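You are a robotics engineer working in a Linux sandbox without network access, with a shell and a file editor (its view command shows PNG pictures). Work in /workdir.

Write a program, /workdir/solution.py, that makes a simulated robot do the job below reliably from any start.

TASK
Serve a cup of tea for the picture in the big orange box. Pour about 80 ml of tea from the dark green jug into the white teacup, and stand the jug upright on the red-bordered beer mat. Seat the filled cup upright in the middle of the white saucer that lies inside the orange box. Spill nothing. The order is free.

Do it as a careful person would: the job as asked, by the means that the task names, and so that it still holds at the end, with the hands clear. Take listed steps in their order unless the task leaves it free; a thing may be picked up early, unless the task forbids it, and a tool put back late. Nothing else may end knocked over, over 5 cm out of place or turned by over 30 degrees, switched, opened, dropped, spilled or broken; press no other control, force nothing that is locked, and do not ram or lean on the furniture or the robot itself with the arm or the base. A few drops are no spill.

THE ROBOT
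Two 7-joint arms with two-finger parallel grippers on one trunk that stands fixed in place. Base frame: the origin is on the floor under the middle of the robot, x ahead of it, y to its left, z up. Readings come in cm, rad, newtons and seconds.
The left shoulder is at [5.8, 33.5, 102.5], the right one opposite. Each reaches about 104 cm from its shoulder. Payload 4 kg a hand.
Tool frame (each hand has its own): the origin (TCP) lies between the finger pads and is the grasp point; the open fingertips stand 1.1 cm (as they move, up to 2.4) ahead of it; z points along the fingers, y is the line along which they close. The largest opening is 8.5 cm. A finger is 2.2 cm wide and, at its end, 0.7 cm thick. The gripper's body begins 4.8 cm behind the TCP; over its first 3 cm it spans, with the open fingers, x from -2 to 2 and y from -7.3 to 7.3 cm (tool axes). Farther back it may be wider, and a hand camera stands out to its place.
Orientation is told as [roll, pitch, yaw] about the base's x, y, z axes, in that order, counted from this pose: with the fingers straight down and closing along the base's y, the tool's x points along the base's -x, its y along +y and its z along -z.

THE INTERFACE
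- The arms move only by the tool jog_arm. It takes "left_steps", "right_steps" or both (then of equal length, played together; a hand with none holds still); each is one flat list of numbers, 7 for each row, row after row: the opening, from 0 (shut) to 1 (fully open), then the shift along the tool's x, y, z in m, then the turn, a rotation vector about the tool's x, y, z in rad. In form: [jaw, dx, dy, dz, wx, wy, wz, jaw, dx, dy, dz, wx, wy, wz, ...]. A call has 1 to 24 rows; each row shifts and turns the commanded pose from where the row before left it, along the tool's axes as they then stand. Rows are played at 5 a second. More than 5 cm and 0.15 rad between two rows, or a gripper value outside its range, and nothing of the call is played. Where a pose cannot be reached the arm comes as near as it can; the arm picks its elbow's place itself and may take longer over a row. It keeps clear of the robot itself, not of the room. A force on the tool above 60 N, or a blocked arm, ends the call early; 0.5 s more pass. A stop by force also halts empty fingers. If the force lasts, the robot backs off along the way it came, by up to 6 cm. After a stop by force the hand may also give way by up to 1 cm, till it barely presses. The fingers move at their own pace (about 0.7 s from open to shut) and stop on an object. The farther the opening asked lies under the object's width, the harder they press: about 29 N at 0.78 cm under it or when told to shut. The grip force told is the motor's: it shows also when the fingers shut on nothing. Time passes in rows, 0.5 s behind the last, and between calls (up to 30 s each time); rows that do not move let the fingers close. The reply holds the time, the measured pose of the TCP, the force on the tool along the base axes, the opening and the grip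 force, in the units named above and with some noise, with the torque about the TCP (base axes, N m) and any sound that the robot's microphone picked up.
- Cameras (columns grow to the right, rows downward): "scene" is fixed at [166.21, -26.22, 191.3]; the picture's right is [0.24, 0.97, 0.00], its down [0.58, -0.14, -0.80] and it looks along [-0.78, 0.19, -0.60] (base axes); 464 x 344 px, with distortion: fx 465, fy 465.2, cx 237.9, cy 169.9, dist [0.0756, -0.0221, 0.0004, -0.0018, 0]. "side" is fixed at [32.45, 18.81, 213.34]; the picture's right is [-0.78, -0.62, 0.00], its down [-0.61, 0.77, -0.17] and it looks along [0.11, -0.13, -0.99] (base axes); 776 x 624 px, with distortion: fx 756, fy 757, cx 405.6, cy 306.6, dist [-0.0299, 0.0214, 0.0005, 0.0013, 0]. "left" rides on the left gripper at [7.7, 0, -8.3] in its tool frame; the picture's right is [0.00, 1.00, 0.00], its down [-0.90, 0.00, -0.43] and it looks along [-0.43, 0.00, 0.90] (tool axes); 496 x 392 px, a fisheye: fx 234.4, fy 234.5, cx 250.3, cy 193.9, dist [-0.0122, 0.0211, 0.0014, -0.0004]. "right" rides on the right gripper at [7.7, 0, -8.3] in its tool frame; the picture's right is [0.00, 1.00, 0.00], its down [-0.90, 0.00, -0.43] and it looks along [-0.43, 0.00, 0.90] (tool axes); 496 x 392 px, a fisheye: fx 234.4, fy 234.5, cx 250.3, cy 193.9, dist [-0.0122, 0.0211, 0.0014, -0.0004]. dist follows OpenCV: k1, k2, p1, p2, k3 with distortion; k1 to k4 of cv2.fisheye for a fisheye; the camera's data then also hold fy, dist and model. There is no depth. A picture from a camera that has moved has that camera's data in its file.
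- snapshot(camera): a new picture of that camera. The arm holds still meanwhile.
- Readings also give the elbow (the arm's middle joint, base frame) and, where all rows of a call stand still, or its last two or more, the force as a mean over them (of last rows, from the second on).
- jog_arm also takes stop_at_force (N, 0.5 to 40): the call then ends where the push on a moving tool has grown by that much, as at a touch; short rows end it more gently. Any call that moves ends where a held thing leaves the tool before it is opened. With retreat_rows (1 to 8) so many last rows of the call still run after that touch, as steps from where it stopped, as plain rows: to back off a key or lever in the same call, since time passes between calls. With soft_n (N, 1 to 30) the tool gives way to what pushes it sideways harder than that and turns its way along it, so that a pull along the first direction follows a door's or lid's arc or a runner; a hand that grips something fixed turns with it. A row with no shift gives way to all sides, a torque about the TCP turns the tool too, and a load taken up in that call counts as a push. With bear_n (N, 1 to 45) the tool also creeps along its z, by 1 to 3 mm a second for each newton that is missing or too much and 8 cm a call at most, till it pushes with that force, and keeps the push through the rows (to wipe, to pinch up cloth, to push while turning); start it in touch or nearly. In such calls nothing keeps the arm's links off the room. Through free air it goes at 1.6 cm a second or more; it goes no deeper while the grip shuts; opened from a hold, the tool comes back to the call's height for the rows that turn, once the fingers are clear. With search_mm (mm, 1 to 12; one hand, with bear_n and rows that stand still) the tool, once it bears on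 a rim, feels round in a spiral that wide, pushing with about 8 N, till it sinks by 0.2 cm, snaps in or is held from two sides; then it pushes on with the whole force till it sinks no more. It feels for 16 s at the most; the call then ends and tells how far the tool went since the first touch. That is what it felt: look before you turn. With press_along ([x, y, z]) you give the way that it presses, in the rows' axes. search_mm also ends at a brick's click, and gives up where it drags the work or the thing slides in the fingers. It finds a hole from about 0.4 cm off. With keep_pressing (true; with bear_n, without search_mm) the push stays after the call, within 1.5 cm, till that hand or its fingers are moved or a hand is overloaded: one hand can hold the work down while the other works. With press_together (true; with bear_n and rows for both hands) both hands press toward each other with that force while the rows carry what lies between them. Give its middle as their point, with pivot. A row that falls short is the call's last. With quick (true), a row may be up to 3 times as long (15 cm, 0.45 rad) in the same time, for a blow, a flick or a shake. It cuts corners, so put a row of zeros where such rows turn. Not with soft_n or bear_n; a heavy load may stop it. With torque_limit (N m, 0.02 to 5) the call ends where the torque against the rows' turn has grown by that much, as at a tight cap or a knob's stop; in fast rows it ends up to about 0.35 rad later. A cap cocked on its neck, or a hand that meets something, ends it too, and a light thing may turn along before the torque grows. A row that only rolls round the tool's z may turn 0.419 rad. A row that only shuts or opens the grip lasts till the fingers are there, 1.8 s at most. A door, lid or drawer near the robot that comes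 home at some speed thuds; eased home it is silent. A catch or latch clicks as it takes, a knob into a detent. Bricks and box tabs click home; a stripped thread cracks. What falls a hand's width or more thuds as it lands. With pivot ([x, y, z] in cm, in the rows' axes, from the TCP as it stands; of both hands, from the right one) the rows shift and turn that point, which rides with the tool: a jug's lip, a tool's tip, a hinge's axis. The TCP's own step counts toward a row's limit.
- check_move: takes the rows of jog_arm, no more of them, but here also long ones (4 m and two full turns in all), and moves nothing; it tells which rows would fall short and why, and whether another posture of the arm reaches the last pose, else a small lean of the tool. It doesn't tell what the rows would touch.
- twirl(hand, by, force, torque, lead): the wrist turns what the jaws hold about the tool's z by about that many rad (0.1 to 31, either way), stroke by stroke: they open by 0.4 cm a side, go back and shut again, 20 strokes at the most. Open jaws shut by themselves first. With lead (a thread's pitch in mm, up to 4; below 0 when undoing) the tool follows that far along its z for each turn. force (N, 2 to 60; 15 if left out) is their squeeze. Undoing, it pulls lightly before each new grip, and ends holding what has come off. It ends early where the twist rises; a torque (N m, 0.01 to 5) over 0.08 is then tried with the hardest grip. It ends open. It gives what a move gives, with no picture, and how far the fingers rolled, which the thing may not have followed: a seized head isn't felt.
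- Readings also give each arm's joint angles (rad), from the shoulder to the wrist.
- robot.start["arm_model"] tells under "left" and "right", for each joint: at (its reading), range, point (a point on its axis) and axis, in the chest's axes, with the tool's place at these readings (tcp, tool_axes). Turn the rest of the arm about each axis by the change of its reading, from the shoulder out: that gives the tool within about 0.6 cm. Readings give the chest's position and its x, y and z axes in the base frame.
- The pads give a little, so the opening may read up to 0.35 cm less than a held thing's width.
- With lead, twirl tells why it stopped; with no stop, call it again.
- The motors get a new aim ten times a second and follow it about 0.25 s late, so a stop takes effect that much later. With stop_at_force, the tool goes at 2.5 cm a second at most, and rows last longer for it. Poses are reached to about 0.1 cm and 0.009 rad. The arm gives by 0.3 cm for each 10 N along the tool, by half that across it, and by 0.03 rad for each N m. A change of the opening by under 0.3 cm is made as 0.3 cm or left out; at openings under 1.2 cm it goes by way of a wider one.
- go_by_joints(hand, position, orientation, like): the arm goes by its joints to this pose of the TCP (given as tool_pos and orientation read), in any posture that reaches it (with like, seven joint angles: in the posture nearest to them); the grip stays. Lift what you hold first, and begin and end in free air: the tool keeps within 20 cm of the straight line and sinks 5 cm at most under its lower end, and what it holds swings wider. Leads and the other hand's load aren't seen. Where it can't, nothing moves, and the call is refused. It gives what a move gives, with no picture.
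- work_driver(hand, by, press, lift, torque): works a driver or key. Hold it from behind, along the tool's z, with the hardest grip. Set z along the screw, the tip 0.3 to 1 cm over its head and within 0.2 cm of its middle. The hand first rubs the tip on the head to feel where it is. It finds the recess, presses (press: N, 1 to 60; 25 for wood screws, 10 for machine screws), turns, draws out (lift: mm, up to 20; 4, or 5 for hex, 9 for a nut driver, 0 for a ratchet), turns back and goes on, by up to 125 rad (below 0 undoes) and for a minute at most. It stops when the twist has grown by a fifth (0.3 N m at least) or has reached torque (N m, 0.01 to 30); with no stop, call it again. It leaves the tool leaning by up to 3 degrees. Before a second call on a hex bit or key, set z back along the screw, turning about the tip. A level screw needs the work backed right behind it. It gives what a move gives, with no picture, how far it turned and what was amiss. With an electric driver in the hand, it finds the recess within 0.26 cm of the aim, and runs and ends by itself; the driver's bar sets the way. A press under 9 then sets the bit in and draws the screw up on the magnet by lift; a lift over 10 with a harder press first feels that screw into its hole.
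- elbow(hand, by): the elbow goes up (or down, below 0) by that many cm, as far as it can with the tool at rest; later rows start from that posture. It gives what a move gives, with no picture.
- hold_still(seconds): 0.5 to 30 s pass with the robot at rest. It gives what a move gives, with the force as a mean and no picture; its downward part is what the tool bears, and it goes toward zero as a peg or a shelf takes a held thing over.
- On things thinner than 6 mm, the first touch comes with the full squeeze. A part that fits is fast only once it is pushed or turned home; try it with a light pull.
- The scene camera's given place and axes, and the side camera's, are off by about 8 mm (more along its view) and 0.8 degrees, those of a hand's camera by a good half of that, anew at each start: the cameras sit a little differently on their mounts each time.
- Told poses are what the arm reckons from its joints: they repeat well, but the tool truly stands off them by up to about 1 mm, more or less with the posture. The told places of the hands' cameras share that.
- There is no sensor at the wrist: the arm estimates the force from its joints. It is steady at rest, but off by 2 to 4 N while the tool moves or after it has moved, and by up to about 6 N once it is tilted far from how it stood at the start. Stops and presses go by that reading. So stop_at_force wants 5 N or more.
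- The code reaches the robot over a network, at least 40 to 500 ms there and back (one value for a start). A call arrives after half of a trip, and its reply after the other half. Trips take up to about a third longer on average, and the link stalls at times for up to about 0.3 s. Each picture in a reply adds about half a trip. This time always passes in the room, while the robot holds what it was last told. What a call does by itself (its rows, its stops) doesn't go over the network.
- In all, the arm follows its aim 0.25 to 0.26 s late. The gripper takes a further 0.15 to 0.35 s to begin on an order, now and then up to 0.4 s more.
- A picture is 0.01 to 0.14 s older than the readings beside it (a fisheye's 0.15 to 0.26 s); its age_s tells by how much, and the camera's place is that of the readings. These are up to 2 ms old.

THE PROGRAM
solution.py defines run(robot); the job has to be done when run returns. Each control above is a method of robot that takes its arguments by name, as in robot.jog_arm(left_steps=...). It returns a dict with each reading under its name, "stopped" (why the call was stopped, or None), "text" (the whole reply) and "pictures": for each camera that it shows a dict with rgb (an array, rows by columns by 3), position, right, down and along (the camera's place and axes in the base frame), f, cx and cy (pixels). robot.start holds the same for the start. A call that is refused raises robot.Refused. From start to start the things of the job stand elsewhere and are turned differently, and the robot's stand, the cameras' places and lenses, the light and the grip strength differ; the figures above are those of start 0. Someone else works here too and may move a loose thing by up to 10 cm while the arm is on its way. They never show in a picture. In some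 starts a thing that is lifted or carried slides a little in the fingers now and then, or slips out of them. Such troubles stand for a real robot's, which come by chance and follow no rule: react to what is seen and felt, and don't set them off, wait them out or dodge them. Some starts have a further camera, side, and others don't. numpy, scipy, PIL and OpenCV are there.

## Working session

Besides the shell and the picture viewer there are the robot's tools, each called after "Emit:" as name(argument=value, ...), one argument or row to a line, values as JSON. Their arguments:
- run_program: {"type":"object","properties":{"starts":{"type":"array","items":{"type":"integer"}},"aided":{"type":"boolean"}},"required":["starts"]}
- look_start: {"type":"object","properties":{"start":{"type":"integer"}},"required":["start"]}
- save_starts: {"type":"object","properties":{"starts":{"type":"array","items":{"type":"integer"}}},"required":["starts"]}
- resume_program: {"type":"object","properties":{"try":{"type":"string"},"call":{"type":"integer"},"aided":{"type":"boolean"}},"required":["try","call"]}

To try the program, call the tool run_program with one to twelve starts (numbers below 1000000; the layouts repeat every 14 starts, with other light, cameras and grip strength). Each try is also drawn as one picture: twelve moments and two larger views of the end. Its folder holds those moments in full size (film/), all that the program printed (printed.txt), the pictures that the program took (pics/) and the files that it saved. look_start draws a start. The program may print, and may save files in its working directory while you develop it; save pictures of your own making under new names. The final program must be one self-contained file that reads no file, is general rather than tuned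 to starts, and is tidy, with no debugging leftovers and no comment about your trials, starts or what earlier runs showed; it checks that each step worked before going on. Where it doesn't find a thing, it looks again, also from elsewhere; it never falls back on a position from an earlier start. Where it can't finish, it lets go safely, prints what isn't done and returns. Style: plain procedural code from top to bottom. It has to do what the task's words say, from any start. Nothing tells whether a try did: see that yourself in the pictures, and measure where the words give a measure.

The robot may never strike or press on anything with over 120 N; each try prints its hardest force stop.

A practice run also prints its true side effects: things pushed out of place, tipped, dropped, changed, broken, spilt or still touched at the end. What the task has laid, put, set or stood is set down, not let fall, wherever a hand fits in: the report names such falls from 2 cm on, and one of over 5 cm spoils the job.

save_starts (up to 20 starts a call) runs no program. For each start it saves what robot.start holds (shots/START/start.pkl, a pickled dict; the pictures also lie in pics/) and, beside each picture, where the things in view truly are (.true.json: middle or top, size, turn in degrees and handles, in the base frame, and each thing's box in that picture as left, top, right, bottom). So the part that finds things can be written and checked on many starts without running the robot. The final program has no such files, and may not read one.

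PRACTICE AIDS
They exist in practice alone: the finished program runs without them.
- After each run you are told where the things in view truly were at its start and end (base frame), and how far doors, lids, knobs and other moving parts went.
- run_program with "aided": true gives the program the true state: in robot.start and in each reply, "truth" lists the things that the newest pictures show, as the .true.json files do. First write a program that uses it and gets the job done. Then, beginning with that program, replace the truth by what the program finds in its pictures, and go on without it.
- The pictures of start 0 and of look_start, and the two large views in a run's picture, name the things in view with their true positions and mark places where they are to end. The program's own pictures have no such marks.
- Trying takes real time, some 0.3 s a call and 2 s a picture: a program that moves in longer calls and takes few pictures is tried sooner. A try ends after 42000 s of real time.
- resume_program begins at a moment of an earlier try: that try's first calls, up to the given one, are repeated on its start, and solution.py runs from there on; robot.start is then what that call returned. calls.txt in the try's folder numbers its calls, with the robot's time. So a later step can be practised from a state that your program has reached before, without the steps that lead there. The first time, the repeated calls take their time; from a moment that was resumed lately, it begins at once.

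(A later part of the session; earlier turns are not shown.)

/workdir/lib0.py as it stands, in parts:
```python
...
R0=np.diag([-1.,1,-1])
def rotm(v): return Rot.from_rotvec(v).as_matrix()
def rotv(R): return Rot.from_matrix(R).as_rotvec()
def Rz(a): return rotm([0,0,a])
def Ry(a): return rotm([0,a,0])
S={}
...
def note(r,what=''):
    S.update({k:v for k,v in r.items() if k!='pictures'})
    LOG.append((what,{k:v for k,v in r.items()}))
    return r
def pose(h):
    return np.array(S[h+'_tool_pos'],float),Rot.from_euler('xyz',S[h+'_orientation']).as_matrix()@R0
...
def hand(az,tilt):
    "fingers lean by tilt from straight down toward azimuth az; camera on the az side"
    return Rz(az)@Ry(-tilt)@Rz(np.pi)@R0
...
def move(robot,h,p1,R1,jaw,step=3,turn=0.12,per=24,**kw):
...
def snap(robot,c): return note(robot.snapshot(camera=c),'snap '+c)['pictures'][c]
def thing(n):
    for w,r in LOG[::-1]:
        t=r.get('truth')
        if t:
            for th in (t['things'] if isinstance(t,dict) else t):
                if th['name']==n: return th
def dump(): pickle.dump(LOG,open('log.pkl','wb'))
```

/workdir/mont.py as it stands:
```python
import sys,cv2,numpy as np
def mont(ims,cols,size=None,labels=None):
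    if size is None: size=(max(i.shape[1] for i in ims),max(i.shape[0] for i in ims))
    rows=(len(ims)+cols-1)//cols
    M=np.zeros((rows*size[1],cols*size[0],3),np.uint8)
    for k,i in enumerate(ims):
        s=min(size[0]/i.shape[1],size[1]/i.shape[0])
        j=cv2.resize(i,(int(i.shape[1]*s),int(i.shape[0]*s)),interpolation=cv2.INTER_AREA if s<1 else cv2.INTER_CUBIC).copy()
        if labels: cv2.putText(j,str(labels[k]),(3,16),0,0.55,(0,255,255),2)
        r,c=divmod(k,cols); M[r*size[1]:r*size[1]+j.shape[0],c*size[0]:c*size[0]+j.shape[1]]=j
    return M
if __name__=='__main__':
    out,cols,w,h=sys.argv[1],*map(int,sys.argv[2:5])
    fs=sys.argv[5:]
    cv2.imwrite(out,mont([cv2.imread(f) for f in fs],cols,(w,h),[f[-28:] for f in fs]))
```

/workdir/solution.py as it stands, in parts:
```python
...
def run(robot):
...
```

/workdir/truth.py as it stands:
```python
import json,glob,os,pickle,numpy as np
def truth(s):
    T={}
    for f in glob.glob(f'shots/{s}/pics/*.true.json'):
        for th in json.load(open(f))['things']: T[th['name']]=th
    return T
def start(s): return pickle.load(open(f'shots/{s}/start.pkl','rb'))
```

```bash
cd /workdir; ls runs/003_start0 runs/003_start0/pics | head -60; cut -c1-1500 runs/003_start0/printed.txt | head -50; cat runs/003_start0/calls.txt | cut -c1-200 | head -50
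```

```text
runs/003_start0:
calls.txt
film
film.png
log.pkl
pics
printed.txt
solution.py

runs/003_start0/pics:
000_left.json
000_left.png
000_right.json
000_right.png
000_scene.json
000_scene.png
000_side.json
000_side.png
007_left.json
007_left.png
011_left.json
011_left.png
016_left.json
016_left.png
019_left.json
019_left.png
035_left.json
035_left.png
040_left.json
040_left.png
045_left.json
045_left.png
047_left.json
047_left.png
[{'name': 'water jug', 'centre': [58.2, 35.6, 98.3], 'size': [10.5, 7.3, 8.6], 'yaw': -57.0, 'tilt': 0, 'foot_top_z': [94.0, 102.6], 'handles': [[60.6, 31.9, 99.5]]}, {'name': 'teacup', 'centre': [59.6, 11.2, 97.1], 'size': [11.4, 8.0, 6.2], 'yaw': -170.0, 'tilt': 0, 'foot_top_z': [94.0, 100.2]}, {'name': 'beer mat', 'centre': [80.0, 5.6, 94.1], 'size': [9.4, 9.4, 0.2], 'yaw': -59.0, 'tilt': 0, 'foot_top_z': [94.0, 94.2]}, {'name': 'saucer', 'centre': [62.0, -34.0, 101.6], 'size': [15.0, 14.6, 2.4], 'yaw': -90.0, 'tilt': 0, 'foot_top_z': [100.4, 102.8]}, {'name': 'viewing box', 'centre': [73.0, -34.0, 116.4], 'size': [57.0, 45.0, 44.9], 'yaw': -90.0, 'tilt': 0, 'foot_top_z': [94.0, 138.9]}]
move left err [-0.93  0.62  0.05] [ 0.   -0.01  0.  ] q [-0.04  0.7   0.11  0.39 -0.08  2.05 -3.06] F [1.4, -1.6, -1.0] w 8.52 0.1 t 8.5
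time_s: 8.5
left_tool_pos: [61.27, 36.22, 118.05]
left_orientation: [0.0, -0.007, 0.0]
left_contact_force: [1.4, -1.6, -1.0]
left_ft_torque: [0.18, 0.25, 0.03]
left_width: 8.52
left_grasp_force: 0.1
left_joint angles: [-0.038, 0.703, 0.106, 0.389, -0.079, 2.046, -3.058]
left_elbow: [33.2, 34.6, 134.5]
left hand out of reach, approached as far as the arm can: row 2 (row 2: joint 6, 7 at its end (1 is at the shoulder); short by 1.0 cm and 0.0 rad)
right_tool_pos: [35.18, -13.35, 121.3]
right_orientation: [0.0, 0.0, 0.002]
right_contact_force: [-0.2, -0.1, -1.0]
right_ft_torque: [0.0, -0.15, 0.05]
right_width: 8.52
right_grasp_force: 0.1
right_joint angles: [0.525, 0.115, -0.077, 1.199, 0.01, 1.826, 2.543]
right_elbow: [10.39, -31.09, 144.29]
left joints allow a turn about the tool's z of: [6.109, 0.0]
chest position: [-0.01, 0.0, 102.47]
chest axes: [[1.0, 0.0, 0.0], [0.0, 1.0, 0.0], [0.0, 0.0, 1.0]] dict_keys(['stopped', 'text', 'time_s', 'left_tool_pos', 'left_orientation', 'left_contact_force', 'left_ft_torque', 'left_width', 'left_grasp_force', 'left_joint angles', 'left_elbow', 'left hand out of reach, approached as far as the arm can', 'right_tool_pos', 'right_orientation', 'right_contact_force', 'right_ft_torque', 'right_width', 'right_grasp_force', 'right_joint angles', 'right_elbow', "left joints allow a turn about the tool's z of", 'chest position', 'chest axes', 'truth', 'pictures']) dict_keys([])
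move left err [ 0.03 -0.06  0.01] [0. 0. 0.] q [ 0.    0.63  0.12  0.86 -0.07  1.66 -3.05] F [2.8, -1.2, -0.3] w 8.52 0.0 t 11.3
{'stopped': None, 'text': 'left hand would fall short: row 2, 3 (row 2: joint 6, 7 at its end (1 is at the shoulder); short by 0.2 cm and 0.96 rad; no clear posture reaches the last pose from here)', 'left hand would fall short': 'row 2, 3 (row 2: joint 6, 7 at its end (1 is at the shoulder); short by 0.2 cm and 0.96 rad; no clear posture reaches the last pose from here)', 'truth': [{'name': 'water jug', 'centre': [58.2, 35.6, 98.3], 'size': [10.5, 7.3, 8.6], 'yaw': -57.0, 'tilt': 0, 'foot_top_z': [94.0, 102.6], 'handles': [[60.6, 31.9, 99.5]]}, {'name': 'teacup', 'centre': [59.6, 11.2, 97.1], 'size': [11.4, 8.0, 6.2], 'yaw': -170.0, 'tilt': 0, 'foot_top_z': [94.0, 100.2]}, {'name': 'beer mat', 'centre': [80.0, 5.6, 94.1], 'size': [9.4, 9.4, 0.2], 'yaw': -59.0, 'tilt': 0, 'foot_top_z': [94.0, 94.2]}, {'name': 'saucer', 'centre': [62.0, -34.0, 101.6], 'size': [15.0, 14.6, 2.4], 'yaw': -90.0, 'tilt': 0, 'foot_top_z': [100.4, 102.8]}, {'name': 'viewing box', 'centre': [73.0, -34.0, 116.4], 'size': [57.0, 45.0, 44.9], 'yaw': -90.0, 'tilt': 0, 'foot_top_z': [94.0, 138.9]}, {'name': 'bar towel', 'centre': [101.2, 24.9, 94.3], 'corners': [[120.4, 13.3, 94.3], [121.3, 36.0, 94.3], [81.5, 35.8, 94.4], [80.6, 13.1, 94.3]], 'top_z': 94.5, 'own_corners': [[80.6, 13.1, 94.3], [120.4, 13.3, 94.3], [121.3, 36.0, 94.3], [81.5, 35.8, 94.4]], 'lies_open': 1.0}], 'pictures': {}}
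move left err [-0.2   1.44 -0.13] [0. 0. 0.] q [ 0.64  0.99  1.61  0.62 -1.24  2.05 -3.06] F [1.2, -0.3, -0.6] w 8.52 0.1 t 16.2
move left err [0.06 0.07 0.04] [ 0. -0.  0.] q [ 0.86  1.    1.6   0.93 -1.11  1.92 -2.98] F [0.4, -0.9, 0.0] w 8.52 0.0 t 17.9
move left err [-0.18 -1.7  -3.24] [ 0.   -0.01  0.01] q [ 0.63  0.8   1.35  0.63 -0.91  2.05 -3.06] F [1.1, -0.2, -0.4] w 8.52 0.1 t 20.9
move left err [ 0.04  0.1  -0.02] [-0. -0.  0.] q [ 0.28  0.71  0.18  0.39 -0.13  2.05 -1.78] F [0.4, -0.6, -1.0] w 8.52 0.0 t 27.5
move left err [-0.02 -0.11  0.04] [ 0.   -0.01 -0.  ] q [ 0.24  0.52 -0.08  0.73  0.04  1.9  -0.3 ] F [1.3, -1.1, -1.0] w 8.52 0.2 t 34.1
move left err [-0.05  0.05 -0.09] [ 0.01  0.   -0.01] q [ 0.34 -0.13 -0.19  1.85  0.53  0.77 -0.81] F [0.6, -3.0, 2.8] w 8.52 0.0 t 38.2
move left err [ 0.08 -0.07  0.03] [-0.01 -0.01 -0.  ] q [-1.11  0.01 -0.93  2.52  0.4  -0.4  -0.27] F [-2.4, -4.2, 0.1] w 8.52 0.1 t 43.5
move left err [ 2.98 -0.09  5.42] [-0.  -0.3  0. ] q [-1.1   0.02 -0.93  2.53  0.34 -0.42 -0.2 ] F [-1.7, -3.1, 3.1] w 8.52 0.2 t 44.8
taken [{'name': 'water jug', 'centre': [58.2, 35.6, 98.3], 'size': [10.5, 7.3, 8.6], 'yaw': -57.0, 'tilt': 0, 'foot_top_z': [94.0, 102.6], 'handles': [[60.6, 31.9, 99.5]]}, {'name': 'teacup', 'centre': [59.6, 11.2, 97.1], 'size': [11.4, 8.0, 6.2], 'yaw': -170.0, 'tilt': 0, 'foot_top_z': [94.0, 100.2]}, {'name': 'beer mat', 'centre': [80.0, 5.6, 94.1], 'size': [9.4, 9.4, 0.2], 'yaw': -59.0, 'tilt': 0, 'foot_top_z': [94.0, 94.2]}, {'name': 'saucer', 'centre': [62.0, -34.0, 101.6], 'size': [15.0, 14.6, 2.4], 'yaw': -90.0, 'tilt': 0, 'foot_top_z': [100.4, 102.8]}, {'name': 'viewing box', 'centre': [73.0, -34.0, 116.4], 'size': [57.0, 45.0, 44.9], 'yaw': -90.0, 'tilt': 0, 'foot_top_z': [94.0, 138.9]}]
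move left err [ 2.99 -0.08 -3.07] [-0.  -0.3  0. ] q [-1.1   0.02 -0.93  2.53  0.34 -0.42 -0.2 ] F [-1.7, -3.2, 3.2] w 8.52 0.1 t 46.1
1 1.3 s jog_arm
2 3.4 s jog_arm
3 4.7 s jog_arm
4 6.1 s jog_arm
5 8.5 s jog_arm
6 8.7 s snapshot
7 10.2 s jog_arm
8 11.3 s jog_arm
9 11.5 s snapshot
10 11.9 s check_move
11 13.2 s jog_arm
12 14.6 s jog_arm
13 16.2 s jog_arm
14 16.4 s snapshot
15 17.9 s jog_arm
16 18.1 s snapshot
17 19.6 s jog_arm
18 20.9 s jog_arm
19 22.2 s jog_arm
20 23.6 s jog_arm
21 24.9 s jog_arm
22 26.3 s jog_arm
23 27.5 s jog_arm
24 28.9 s jog_arm
25 30.3 s jog_arm
26 31.6 s jog_arm
27 32.9 s jog_arm
28 34.1 s jog_arm
29 34.3 s snapshot
30 35.8 s jog_arm
31 37.3 s jog_arm
32 38.2 s jog_arm
33 38.4 s snapshot
34 39.9 s jog_arm
35 41.9 s jog_arm
36 43.5 s jog_arm
37 43.8 s snapshot
38 44.8 s jog_arm
39 45.1 s snapshot
40 46.1 s jog_arm
```

View /workdir/runs/003_start0/film.png

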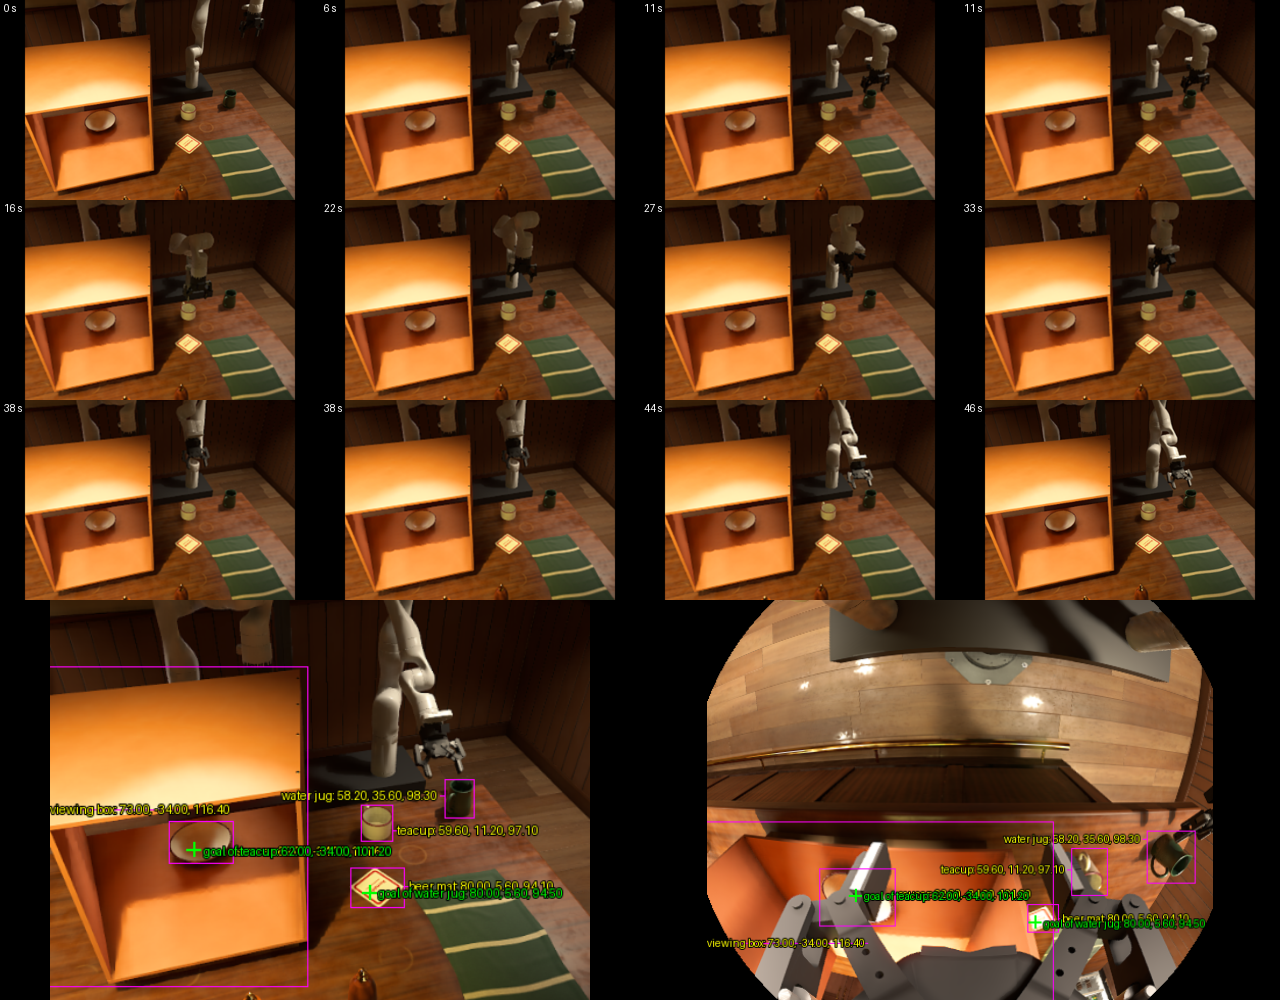

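```bash
cd /workdir; python3 mont.py my/a.png 3 660 522 runs/003_start0/pics/0{07,11,16,19,35,40,45,47}_left.png
```

```text
(no output)
```

View /workdir/my/a.png

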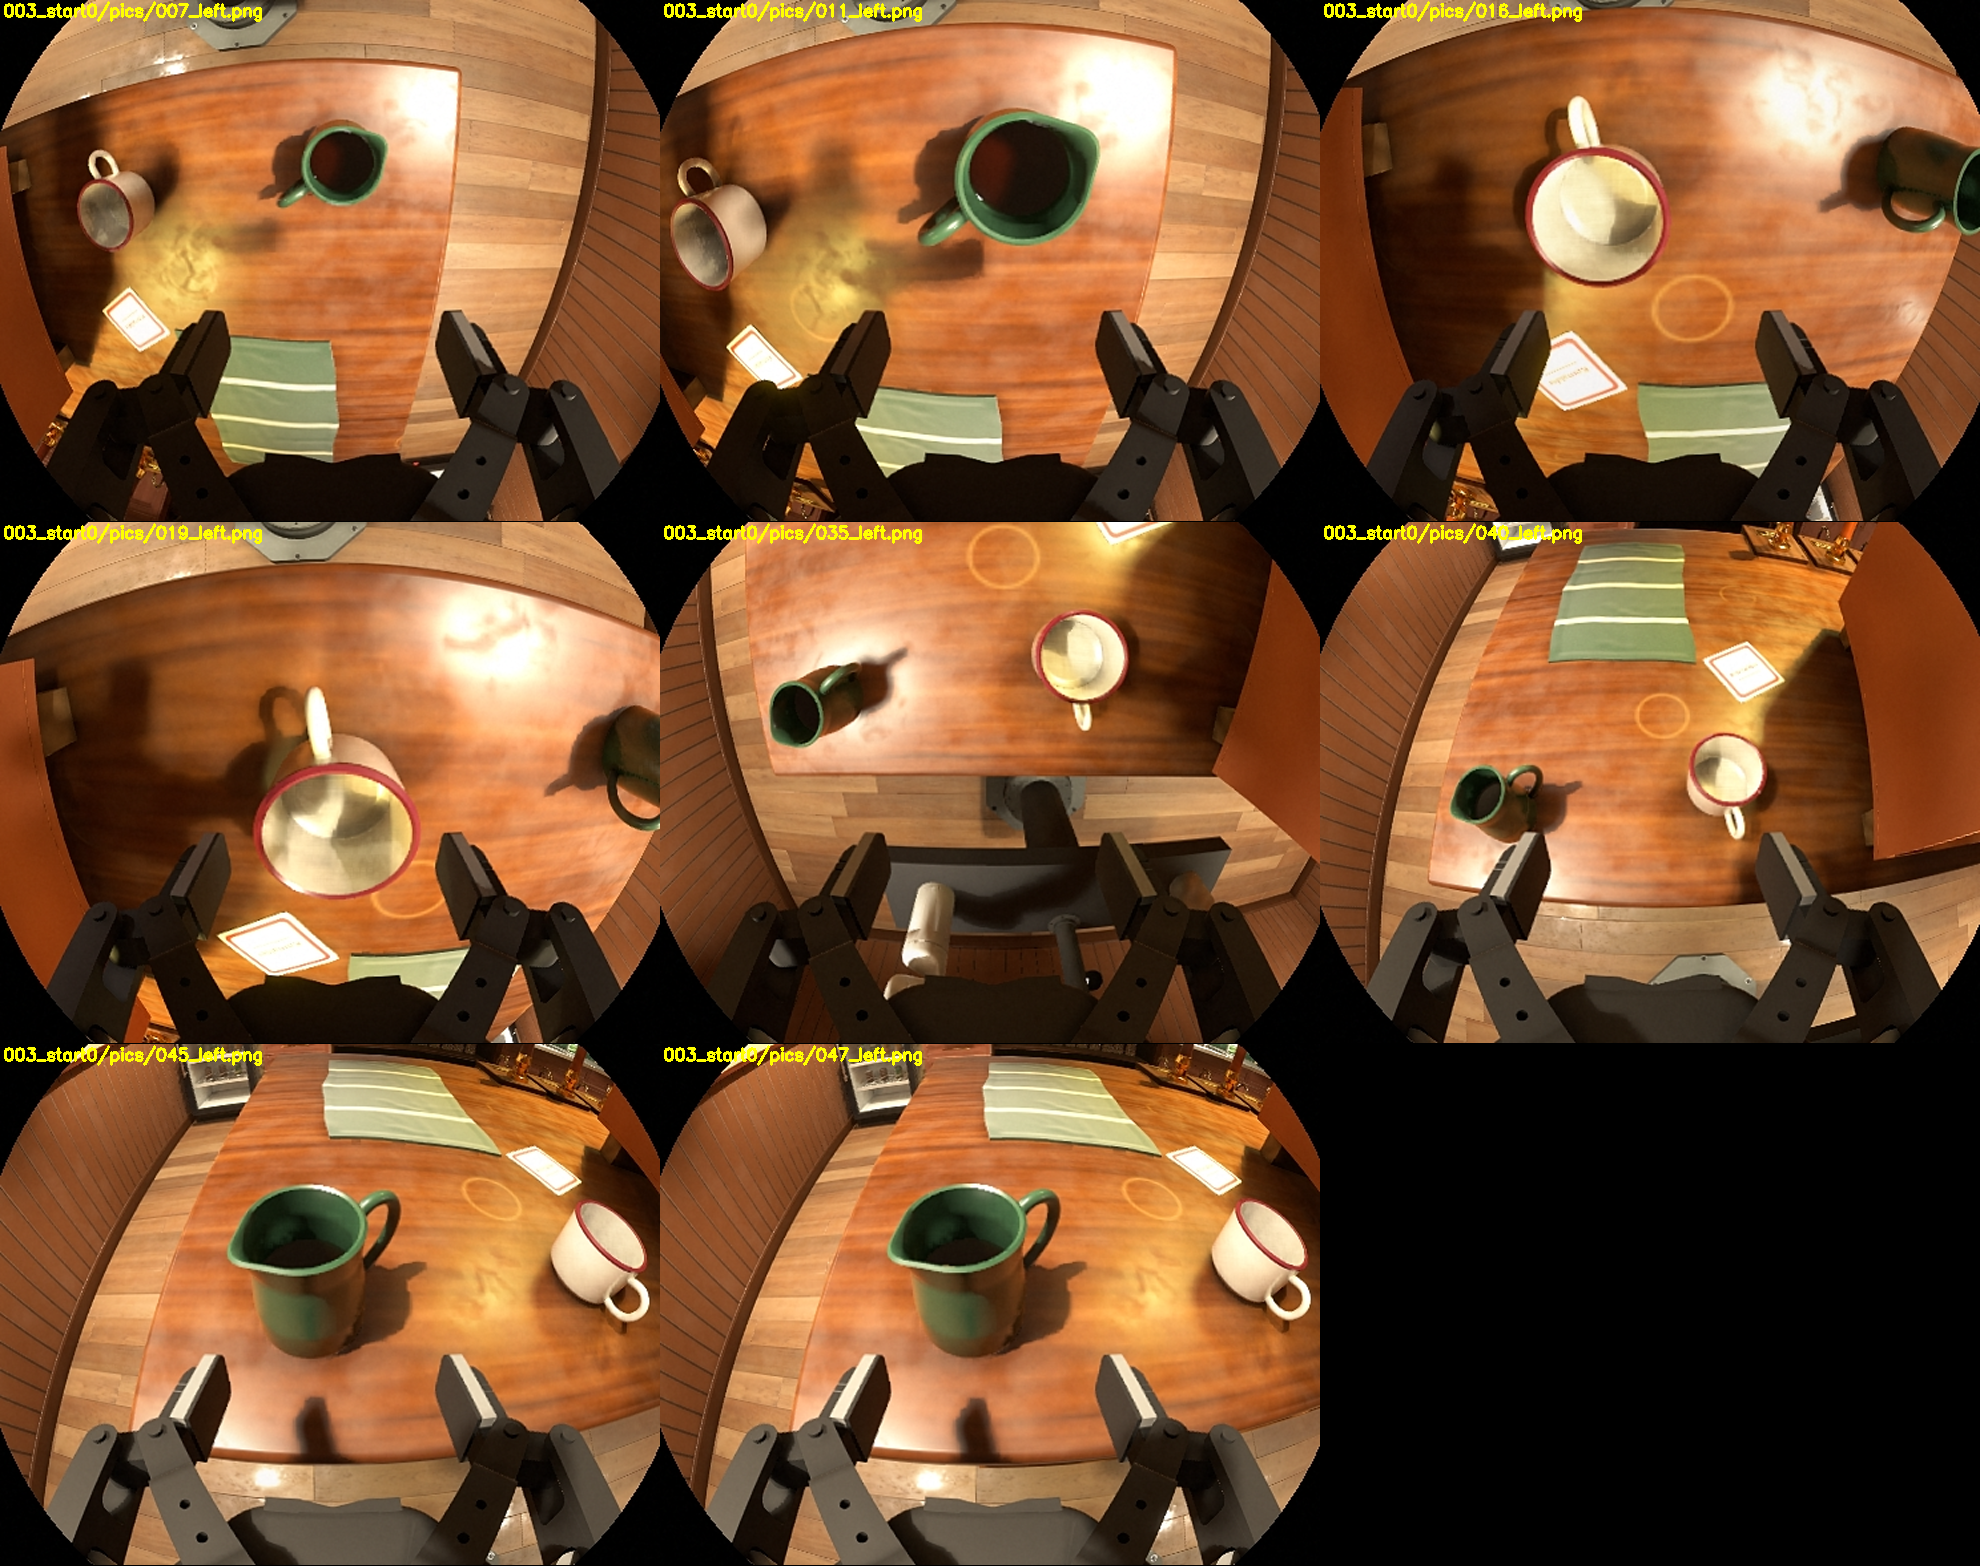

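```bash
cd /workdir
cat > kin.py <<'E'
import numpy as np,pickle
from lib0 import *
def fk(M,q):
    R=np.eye(3);t=np.zeros(3);P=[];A=[]
    for i in range(7):
        p=np.array(M['point'][i]);a=np.array(M['axis'][i]);a=a/np.linalg.norm(a)
        P.append(R@p+t);A.append(R@a)
        Q=rotm(a*(q[i]-M['at'][i]))
        t=t+R@(p-Q@p);R=R@Q
    return R@M['tcp']+t+[0,0,102.48],R@np.array(M['tool_axes']).T,np.array(P)+[0,0,102.48],np.array(A)
def jac(M,q):
    p,R,P,A=fk(M,q)
    return np.vstack([np.cross(A,p-P).T/100,A.T])
def track(M,q,p1,R1,n=10):
    p,R,_,_=fk(M,q);w=rotv(R1@R.T)
    for k in range(1,n+1):
        for it in range(3):
            pc,Rc,_,_=fk(M,q)
            e=np.r_[(p+(p1-p)*k/n-pc)/100,rotv(rotm(w*k/n)@R@Rc.T)]
            q=q+np.linalg.pinv(jac(M,q))@e
    return q
if __name__=='__main__':
  import sys
  L=pickle.load(open(sys.argv[1],'rb'));h=sys.argv[2]
  M=L[0][1]['arm_model'][h];prev=None
  for w,r in L:
    if h+'_tool_pos' not in r or w.startswith('snap'):continue
    q=np.array(r[h+'_joint angles']);p,R,P,A=fk(M,q)
    if prev is not None:
        qp=track(M,prev,p,R);n=np.linalg.svd(jac(M,q))[2][-1];n*=np.sign(n[2])
        print(w[:3],q,'fkerr',p-r[h+'_tool_pos'],'n',n,'drift %.3f'%(n@(q-qp)),'n.(q0-q) %.2f'%(n@(np.array(M['at'])-q)),'el',r[h+'_elbow'])
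    prev=q
E
python3 kin.py runs/003_start0/log.pkl left; python3 -c "
from truth import *
for s in [0,1,3,4,6,8,12,13]:
    d=start(s);print(s,d['left_joint angles'],d['right_joint angles'])"
```

```text
jog [-0.24  0.15  0.48  1.19 -0.07  1.82 -2.45] fkerr [ 0.    0.03 -0.01] n [ 0.6   0.02  0.78  0.02 -0.12  0.01  0.14] drift 0.000 n.(q0-q) 0.01 el [12.4, 35.2, 143.99]
jog [-0.12  0.25  0.43  1.09 -0.1   1.82 -2.63] fkerr [-0.02  0.02 -0.05] n [ 0.53  0.04  0.8   0.02 -0.2   0.02  0.19] drift 0.004 n.(q0-q) 0.04 el [16.41, 34.9, 143.21]
jog [-0.03  0.38  0.4   0.93 -0.15  1.86 -2.78] fkerr [-0.01 -0.02 -0.01] n [ 0.43  0.04  0.81  0.02 -0.31  0.03  0.23] drift 0.006 n.(q0-q) 0.07 el [21.9, 34.01, 141.4]
jog [ 0.02  0.57  0.38  0.64 -0.22  1.96 -2.92] fkerr [-0.03  0.01 -0.01] n [ 0.29  0.04  0.81  0.02 -0.46  0.05  0.22] drift 0.005 n.(q0-q) 0.10 el [28.9, 33.11, 137.8]
jog [-0.04  0.7   0.11  0.39 -0.08  2.05 -3.06] fkerr [-0.03 -0.03  0.01] n [ 0.17 -0.01  0.79  0.02 -0.57  0.01  0.16] drift -0.334 n.(q0-q) 0.45 el [33.2, 34.6, 134.5]
jog [-0.01  0.64  0.11  0.77 -0.07  1.74 -3.05] fkerr [ 0.02  0.02 -0.02] n [ 0.31 -0.    0.79  0.02 -0.47  0.02  0.25] drift 0.013 n.(q0-q) 0.45 el [30.99, 33.7, 136.31]
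jog [ 0.    0.63  0.12  0.86 -0.07  1.66 -3.05] fkerr [-0.01 -0.05 -0.08] n [ 0.33 -0.    0.78  0.02 -0.46  0.02  0.26] drift 0.005 n.(q0-q) 0.45 el [30.98, 33.5, 136.42]
jog [ 0.32  0.68  0.56  0.82 -0.35  1.71 -3.06] fkerr [-0.01  0.05  0.07] n [ 0.28  0.09  0.77  0.02 -0.49  0.09  0.26] drift 0.584 n.(q0-q) -0.16 el [31.59, 25.11, 134.91]
jog [ 0.57  0.84  1.1   0.71 -0.76  1.87 -3.06] fkerr [-0.02  0.02  0.01] n [ 0.14  0.17  0.74  0.01 -0.56  0.19  0.2 ] drift 0.718 n.(q0-q) -0.89 el [33.11, 16.7, 130.19]
jog [ 0.64  0.99  1.61  0.62 -1.24  2.05 -3.06] fkerr [0.02 0.04 0.01] n [ 0.01  0.19  0.7   0.   -0.64  0.24  0.08] drift 0.719 n.(q0-q) -1.65 el [35.3, 12.7, 124.92]
jog [ 0.86  1.    1.6   0.93 -1.11  1.92 -2.98] fkerr [-0.03  0.02 -0.01] n [ 0.01  0.28  0.68  0.   -0.57  0.34  0.16] drift -0.117 n.(q0-q) -1.46 el [30.21, 6.72, 124.69]
jog [ 0.73  0.89  1.53  0.75 -1.04  2.03 -3.01] fkerr [ 0.04 -0.01 -0.03] n [ 0.03  0.23  0.71  0.   -0.59  0.27  0.16] drift -0.093 n.(q0-q) -1.40 el [31.28, 11.9, 128.6]
jog [ 0.63  0.8   1.35  0.63 -0.91  2.05 -3.06] fkerr [ 0.   -0.03 -0.03] n [ 0.08  0.18  0.74  0.01 -0.59  0.21  0.17] drift -0.226 n.(q0-q) -1.19 el [31.21, 15.7, 131.4]
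jog [ 0.59  0.77  1.24  0.59 -0.85  2.05 -2.76] fkerr [-0.03 -0.02 -0.01] n [ 0.1   0.16  0.75  0.01 -0.58  0.18  0.17] drift -0.078 n.(q0-q) -1.12 el [31.31, 17.19, 132.2]
jog [ 0.55  0.75  1.11  0.55 -0.77  2.05 -2.46] fkerr [ 0.   -0.05  0.03] n [ 0.13  0.13  0.76  0.01 -0.58  0.15  0.17] drift -0.107 n.(q0-q) -1.01 el [31.4, 18.7, 132.9]
jog [ 0.48  0.73  0.91  0.49 -0.64  2.05 -2.18] fkerr [-0.02  0.04 -0.03] n [ 0.15  0.1   0.77  0.02 -0.57  0.12  0.17] drift -0.185 n.(q0-q) -0.82 el [31.61, 20.59, 133.5]
jog [ 0.39  0.71  0.59  0.43 -0.43  2.05 -1.92] fkerr [-0.01  0.05  0.01] n [ 0.17  0.05  0.78  0.02 -0.57  0.07  0.17] drift -0.349 n.(q0-q) -0.44 el [31.91, 23.1, 134.2]
jog [ 0.28  0.71  0.18  0.39 -0.13  2.05 -1.78] fkerr [-0.   -0.04 -0.07] n [ 0.17 -0.    0.78  0.02 -0.57  0.02  0.16] drift -0.487 n.(q0-q) 0.09 el [32.39, 25.79, 134.4]
jog [ 0.29  0.65  0.13  0.48 -0.09  2.   -1.46] fkerr [0.   0.03 0.03] n [ 0.22 -0.01  0.8   0.02 -0.53  0.02  0.19] drift 0.005 n.(q0-q) 0.05 el [30.81, 26.2, 135.81]
jog [ 0.28  0.61  0.08  0.56 -0.05  1.97 -1.14] fkerr [ 0.02 -0.01  0.04] n [ 0.25 -0.01  0.8   0.02 -0.5   0.01  0.21] drift 0.001 n.(q0-q) 0.01 el [29.4, 26.71, 136.9]
jog [ 0.27  0.58  0.02  0.63 -0.02  1.94 -0.83] fkerr [ 0.01 -0.09 -0.07] n [ 0.28 -0.02  0.81  0.02 -0.47  0.    0.22] drift 0.002 n.(q0-q) -0.02 el [28.29, 27.29, 137.67]
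jog [ 0.26  0.54 -0.04  0.69  0.02  1.91 -0.51] fkerr [ 0.02 -0.03 -0.04] n [ 0.31 -0.03  0.81  0.02 -0.44 -0.    0.23] drift 0.003 n.(q0-q) -0.05 el [27.1, 28.0, 138.5]
jog [ 0.24  0.52 -0.08  0.73  0.04  1.9  -0.3 ] fkerr [ 0.01 -0.01  0.01] n [ 0.33 -0.04  0.81  0.02 -0.43 -0.01  0.23] drift -0.000 n.(q0-q) -0.06 el [26.5, 28.52, 139.02]
jog [ 0.29  0.18 -0.09  1.29  0.14  1.35 -0.39] fkerr [-0.03 -0.03  0.02] n [ 0.6  -0.03  0.77  0.02 -0.18 -0.02  0.14] drift 0.004 n.(q0-q) -0.14 el [13.21, 31.41, 143.9]
jog [ 0.35 -0.07 -0.14  1.71  0.38  0.91 -0.64] fkerr [ 0.01  0.02 -0.08] n [ 0.73 -0.01  0.67  0.02  0.08  0.02 -0.08] drift 0.000 n.(q0-q) 0.03 el [3.5, 34.51, 144.5]
jog [ 0.34 -0.13 -0.19  1.85  0.53  0.77 -0.81] fkerr [-0.04 -0.1  -0.06] n [ 0.74  0.    0.62  0.02  0.18  0.07 -0.17] drift -0.000 n.(q0-q) 0.12 el [0.82, 35.42, 144.19]
jog [ 0.24 -0.19 -0.1   2.15  0.64  0.41 -0.83] fkerr [-0.01  0.01 -0.02] n [ 0.67 -0.    0.54  0.01  0.36  0.1  -0.35] drift -0.011 n.(q0-q) 0.30 el [-1.59, 35.4, 143.78]
jog [-0.56 -0.15 -0.53  2.38  0.96 -0.09 -1.  ] fkerr [ 0.01 -0.06  0.04] n [ 0.4   0.03  0.32  0.01 -0.61  0.08  0.6 ] drift 0.094 n.(q0-q) 0.46 el [-0.09, 29.89, 144.01]
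jog [-1.11  0.01 -0.93  2.52  0.4  -0.4  -0.27] fkerr [-0.04 -0.06 -0.06] n [ 0.71 -0.03  0.7   0.01  0.03 -0.01 -0.06] drift -0.011 n.(q0-q) 1.63 el [5.3, 33.39, 144.62]
jog [-1.1   0.02 -0.93  2.53  0.34 -0.42 -0.2 ] fkerr [ 0.02 -0.11  0.03] n [ 0.7  -0.04  0.7   0.01  0.06 -0.01 -0.09] drift 0.001 n.(q0-q) 1.67 el [5.49, 33.79, 144.61]
jog [-1.1   0.02 -0.93  2.53  0.34 -0.42 -0.2 ] fkerr [ 0.   -0.03  0.02] n [ 0.7  -0.04  0.7   0.01  0.06 -0.01 -0.09] drift -0.001 n.(q0-q) 1.68 el [5.49, 33.79, 144.61]
0 [-0.382, 0.108, 0.562, 1.222, -0.059, 1.829, -2.217] [0.525, 0.115, -0.077, 1.199, 0.01, 1.826, 2.543]
1 [0.738, -0.016, 0.246, 1.339, 0.005, 1.819, 2.651] [0.716, 0.211, 1.847, 1.613, 2.939, -1.587, 1.133]
3 [-0.826, -0.134, -0.639, 1.415, -0.084, 1.834, -2.972] [1.293, 0.344, 1.92, 1.33, -0.342, 1.913, -2.616]
4 [0.92, 0.449, 0.176, 0.735, -0.082, 1.962, 2.349] [-1.347, -0.25, -0.878, 1.429, -0.199, 1.869, -2.716]
6 [1.094, -0.241, 0.517, 1.297, 0.134, 2.051, 2.613] [0.904, 0.501, 0.08, 0.646, -0.042, 1.993, 2.286]
8 [-0.562, -0.082, -0.072, 1.4, -0.005, 1.822, -2.651] [0.904, 0.499, 0.08, 0.648, -0.042, 1.995, 2.288]
12 [-1.159, 0.094, 0.443, 1.229, -0.042, 1.826, -1.553] [0.897, 0.463, 0.11, 0.712, -0.054, 1.967, 2.321]
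13 [0.942, 0.572, 0.093, 0.522, -0.056, 2.049, 2.251] [-1.662, -0.305, -0.995, 1.264, -0.288, 2.032, -2.581]
```

```bash
cd /workdir
cat >> lib0.py <<'E'
def fk(M,q):
    R=np.eye(3);t=np.zeros(3);P=[];A=[]
    for i in range(7):
        p=np.array(M['point'][i]);a=np.array(M['axis'][i]);a=a/np.linalg.norm(a)
        P.append(R@p+t);A.append(R@a)
        Q=rotm(a*(q[i]-M['at'][i]))
        t=t+R@(p-Q@p);R=R@Q
    return R@M['tcp']+t+[0,0,102.48],R@np.array(M['tool_axes']).T,np.array(P)+[0,0,102.48],np.array(A)
def goj(robot,h,p,R,like=None):
    kw={} if like is None else dict(like=[float(x) for x in like])
    t=S['time_s']
    try:
        r=note(robot.go_by_joints(hand=h,position=[float(x) for x in p],orientation=[float(x) for x in Rot.from_matrix(R@R0.T).as_euler('xyz')],**kw),'goj '+h)
    except robot.Refused as e:
        print('REFUSED',e);return None
    pp,RR=pose(h)
    print('goj',h,'err',pp-p,rotv(R.T@RR),'q',q(h),'dt',S['time_s']-t,r['stopped'],[l for l in r['text'].split('\n') if not l.startswith(('left_','right_','chest','time'))])
    return r
def axis_of(n):
    t=thing(n);a=np.radians(t['yaw']);d=np.array([np.cos(a),np.sin(a),0])
    c=np.array(t['centre'])-d*{'water jug':1.55,'teacup':1.7}[n];c[2]=t['foot_top_z'][0]
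    return c,a
def aim(target,az,tilt,dist):
    "pose whose camera looks at target from dist"
    R=hand(az,tilt);al=R@np.array([-0.431,0,0.902])
    return np.array(target)-dist*al-R@np.array([7.7,0,-8.3]),R
def project(pic,X):
    X=np.asarray(X,float)-pic['position']
    x,y,z=X@pic['right'],X@pic['down'],X@pic['along'];k=pic['dist']
    if pic['model']=='fisheye':
        r=np.hypot(x,y)+1e-12;t=np.arctan2(r,z);t2=t*t
        s=t*(1+t2*(k[0]+t2*(k[1]+t2*(k[2]+t2*k[3]))))/r;u,v=x*s,y*s
    else:
        x,y=x/z,y/z;r2=x*x+y*y;s=1+r2*(k[0]+r2*(k[1]+r2*k[4]))
        u=x*s+2*k[2]*x*y+k[3]*(r2+2*x*x);v=y*s+k[2]*(r2+2*y*y)+2*k[3]*x*y
    return np.stack([u*pic['f']+pic['cx'],v*pic['fy']+pic['cy']],-1)
def sample(pic,X,img=None):
    uv=project(pic,X).astype(np.float32)
    return cv2.remap(pic['rgb'] if img is None else img,uv[...,0],uv[...,1],cv2.INTER_CUBIC)
E
cat > e2.py <<'E'
def run(robot):
    note(robot.start,'start')
    try:
        J,ja=axis_of('water jug');C,ca=axis_of('teacup')
        h='left'
        goj(robot,h,[52,36,112],hand(0,0.4))
        for az,tilt,d in [(0.2,0.44,20),(1.2,0.44,20),(-1.0,0.44,20),(2.12,0.3,18)]:
            p,R=aim(J+[0,0,8.6],az,tilt,d);move(robot,h,p,R,1);snap(robot,h)
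        move(robot,h,[52,36,112],hand(0.57,0.6),1)
        # side view of the jug: camera low
        p,R=aim(J+[0,0,5],ja+np.pi/2,0.9,20);move(robot,h,p,R,1);snap(robot,h)
        move(robot,h,p+[0,0,12],R,1)
        R=Rz(ja+np.pi/2)@Ry(-1.1)@R0;al=R@np.array([-0.431,0,0.902])
        for az,tilt,d in [(-0.8,0.44,20),(0.2,0.44,20),(-1.5,0.3,18)]:
            p,R=aim(C+[0,0,6.2],az,tilt,d);move(robot,h,p+[0,0,0],R,1);snap(robot,h)
        move(robot,h,[58,22,112],hand(-1.0,0.6),1)
        # camera underneath, hand leaning: low views
        R=Rz(-0.3)@Ry(-0.7)@R0
        goj(robot,h,[60,26,114],R,like=[0,0.3,0,1.5,0,1,3])
        move(robot,h,[68,24,103],R,1);snap(robot,h)
        move(robot,h,[68,24,114],R,1)
        R=Rz(ja+np.pi/2)@Ry(-0.7)@R0
        goj(robot,h,[50,30,114],R,like=[0,0.3,0,1.5,0,1,3])
        d=np.array([np.cos(ja+np.pi/2),np.sin(ja+np.pi/2),0])
        move(robot,h,J-7*d+[0,0,8],R,1);snap(robot,h)
        move(robot,h,J-7*d+[0,0,20],R,1)
    finally: dump()
E
cat lib0.py e2.py > solution.py
```

```text
(no output)
```

Emit:
run_program(
  starts=[0],
  aided=true,
)

```text
start 0: the program ran to its end; ended at 61 s after 29 calls; force stops 0; side effects: none; picture: runs/004_start0/film.png
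truly, at the start (base frame, cm): water jug middle [58.2, 35.6, 98.3], turned -57.0 degrees; teacup middle [59.6, 11.2, 97.1], turned -170.0 degrees; beer mat middle [80.0, 5.6, 94.1], turned -59.0 degrees; saucer middle [62.0, -34.0, 101.6], turned -90.0 degrees; viewing box middle [73.0, -34.0, 116.4], turned -90.0 degrees
truly, at the end (base frame, cm): water jug middle [58.2, 35.6, 98.3], turned -57.0 degrees; teacup middle [59.6, 11.2, 97.1], turned -170.0 degrees; beer mat middle [80.0, 5.6, 94.1], turned -59.0 degrees; saucer middle [62.0, -34.0, 101.6], turned -90.0 degrees; viewing box middle [73.0, -34.0, 116.4], turned -90.0 degrees
goj left err [-0.07 -0.06 -0.01] [-0.  0.  0.] q [-0.27  0.07 -0.2   1.62 -0.02  1.04  0.08] dt 7.5 None []
move left err [0.08 0.06 0.09] [-0.  0. -0.] q [-0.3   0.11 -0.31  1.61  0.14  1.   -0.25] F [-0.9, -1.1, -0.1] w 8.52 0.0 t 8.6
move left err [-0.   -0.05 -0.09] [0. 0. 0.] q [ 0.13  0.39 -0.18  1.25  0.51  1.49 -1.54] F [-0.5, -1.0, -0.8] w 8.52 0.1 t 11.5
move left err [0.02 0.08 0.03] [0.   0.01 0.  ] q [-0.73  0.4  -0.51  1.27 -0.24  1.38  1.29] F [2.3, -0.7, -0.2] w 8.52 0.0 t 16.4
move left err [-0.05 -0.05 -0.09] [-0.    0.01 -0.  ] q [ 0.14  0.68  0.09  0.74  0.2   1.89 -2.14] F [0.6, -1.7, -0.7] w 8.52 0.1 t 23.6
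move left err [ 0.03  0.06 -0.01] [-0.    0.    0.01] q [ 0.11  0.03 -0.09  1.76  0.5   0.95 -0.98] F [0.0, -3.0, -0.2] w 8.52 0.0 t 27.5
move left err [-0.06 -0.08  0.07] [-0. -0. -0.] q [ 0.29  0.09 -0.2   2.14  1.22  0.83 -1.91] F [-3.0, -6.0, 1.1] w 8.52 0.1 t 29.2
move left err [ 0.01 -0.03  0.02] [ 0. -0.  0.] q [ 0.27 -0.05 -0.19  1.85  0.91  1.01 -1.43] F [-2.5, -5.5, 0.5] w 8.52 0.1 t 31.1
move left err [ 0.02 -0.03  0.04] [-0. -0.  0.] q [ 0.04  0.35 -0.25  1.38 -0.16  1.04  0.59] F [1.3, -0.9, 2.4] w 8.52 0.1 t 34.3
move left err [-0.02  0.11 -0.03] [ 0.    0.01 -0.  ] q [ 0.61  0.36  0.07  1.35  0.31  1.11 -0.85] F [0.5, -1.2, -0.1] w 8.52 0.1 t 37.2
move left err [-0.01 -0.08 -0.06] [-0.  0. -0.] q [ 0.    0.65 -0.41  0.94 -0.04  1.49  1.18] F [2.2, -1.4, 0.2] w 8.52 0.0 t 41.3
move left err [ 0.03  0.03 -0.11] [-0.  0. -0.] q [-0.4   0.32 -0.43  1.45 -0.42  1.1   1.14] F [1.5, -1.7, -0.2] w 8.52 0.0 t 43.4
goj left err [-0.01  0.    0.  ] [ 0.  0. -0.] q [-1.01  0.5  -1.58  1.66  0.77  0.84  2.72] dt 5.5 None []
move left err [ 0.01 -0.06  0.02] [-0. -0.  0.] q [-0.64  0.65 -1.16  1.67  1.04  0.62  2.52] F [0.7, -1.9, 1.9] w 8.52 0.0 t 50.6
move left err [0.06 0.01 0.06] [0. 0. 0.] q [-0.68  0.61 -1.34  1.41  0.84  0.92  2.74] F [0.5, -3.2, 1.6] w 8.52 0.1 t 52.5
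goj left err [0.01 0.02 0.01] [ 0. -0.  0.] q [ 0.29  0.   -0.17  1.79  0.69  1.06  1.85] dt 4.200000000000003 None []
move left err [ 0.02  0.02 -0.01] [-0. -0.  0.] q [ 0.34  0.13 -0.01  2.07  0.93  0.71  1.55] F [-2.8, -4.8, 0.1] w 8.52 0.0 t 58.5
move left err [-0.07 -0.08  0.01] [-0. -0. -0.] q [ 0.32  0.   -0.04  1.79  0.66  1.    1.94] F [-0.5, -4.1, 0.2] w 8.52 0.0 t 60.6
```

```bash
cd /workdir; cat > g1.py <<'E'
from lib0 import *
from mont import mont
L=pickle.load(open('runs/004_start0/log.pkl','rb'))
P=[r['pictures']['left'] for w,r in L if w.startswith('snap')]
a=np.radians(-57);d=np.array([np.cos(a),np.sin(a),0]);e=np.array([-d[1],d[0],0]);J=np.array([58.2,35.6,94])-1.55*d
a2=np.radians(-170);d2=np.array([np.cos(a2),np.sin(a2),0]);e2=np.array([-d2[1],d2[0],0]);C=np.array([59.6,11.2,94])-1.7*d2
g=np.arange(-8,8,1/30);U,V=np.meshgrid(g,g);Z=np.array([0,0,1.])
def grid(im):
    im=im.copy()
    for k in range(0,480,30):
        for l in range(0,480,30): cv2.circle(im,(k,l),1,(0,255,255) if k!=240 and l!=240 else (255,0,0),-1)
    return im[...,::-1]
ims=[]
for i in (0,1,3): ims.append(grid(sample(P[i],J+8.6*Z+U[...,None]*d-V[...,None]*e)))
for i in (4,): ims.append(grid(sample(P[i],J+4*Z+U[...,None]*d-V[...,None]*Z)))
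for i in (5,6,7): ims.append(grid(sample(P[i],C+6.2*Z+U[...,None]*d2-V[...,None]*e2)))
ims.append(grid(sample(P[8],C+4*Z+U[...,None]*d2-V[...,None]*Z)))
ims.append(grid(sample(P[9],J+4*Z+U[...,None]*d-V[...,None]*Z)))
ims+=[P[i]['rgb'][...,::-1] for i in (4,8,9)]
cv2.imwrite('my/a.png',mont(ims,4,(480,480)))
E
python3 g1.py
```

```text
(no output)
```

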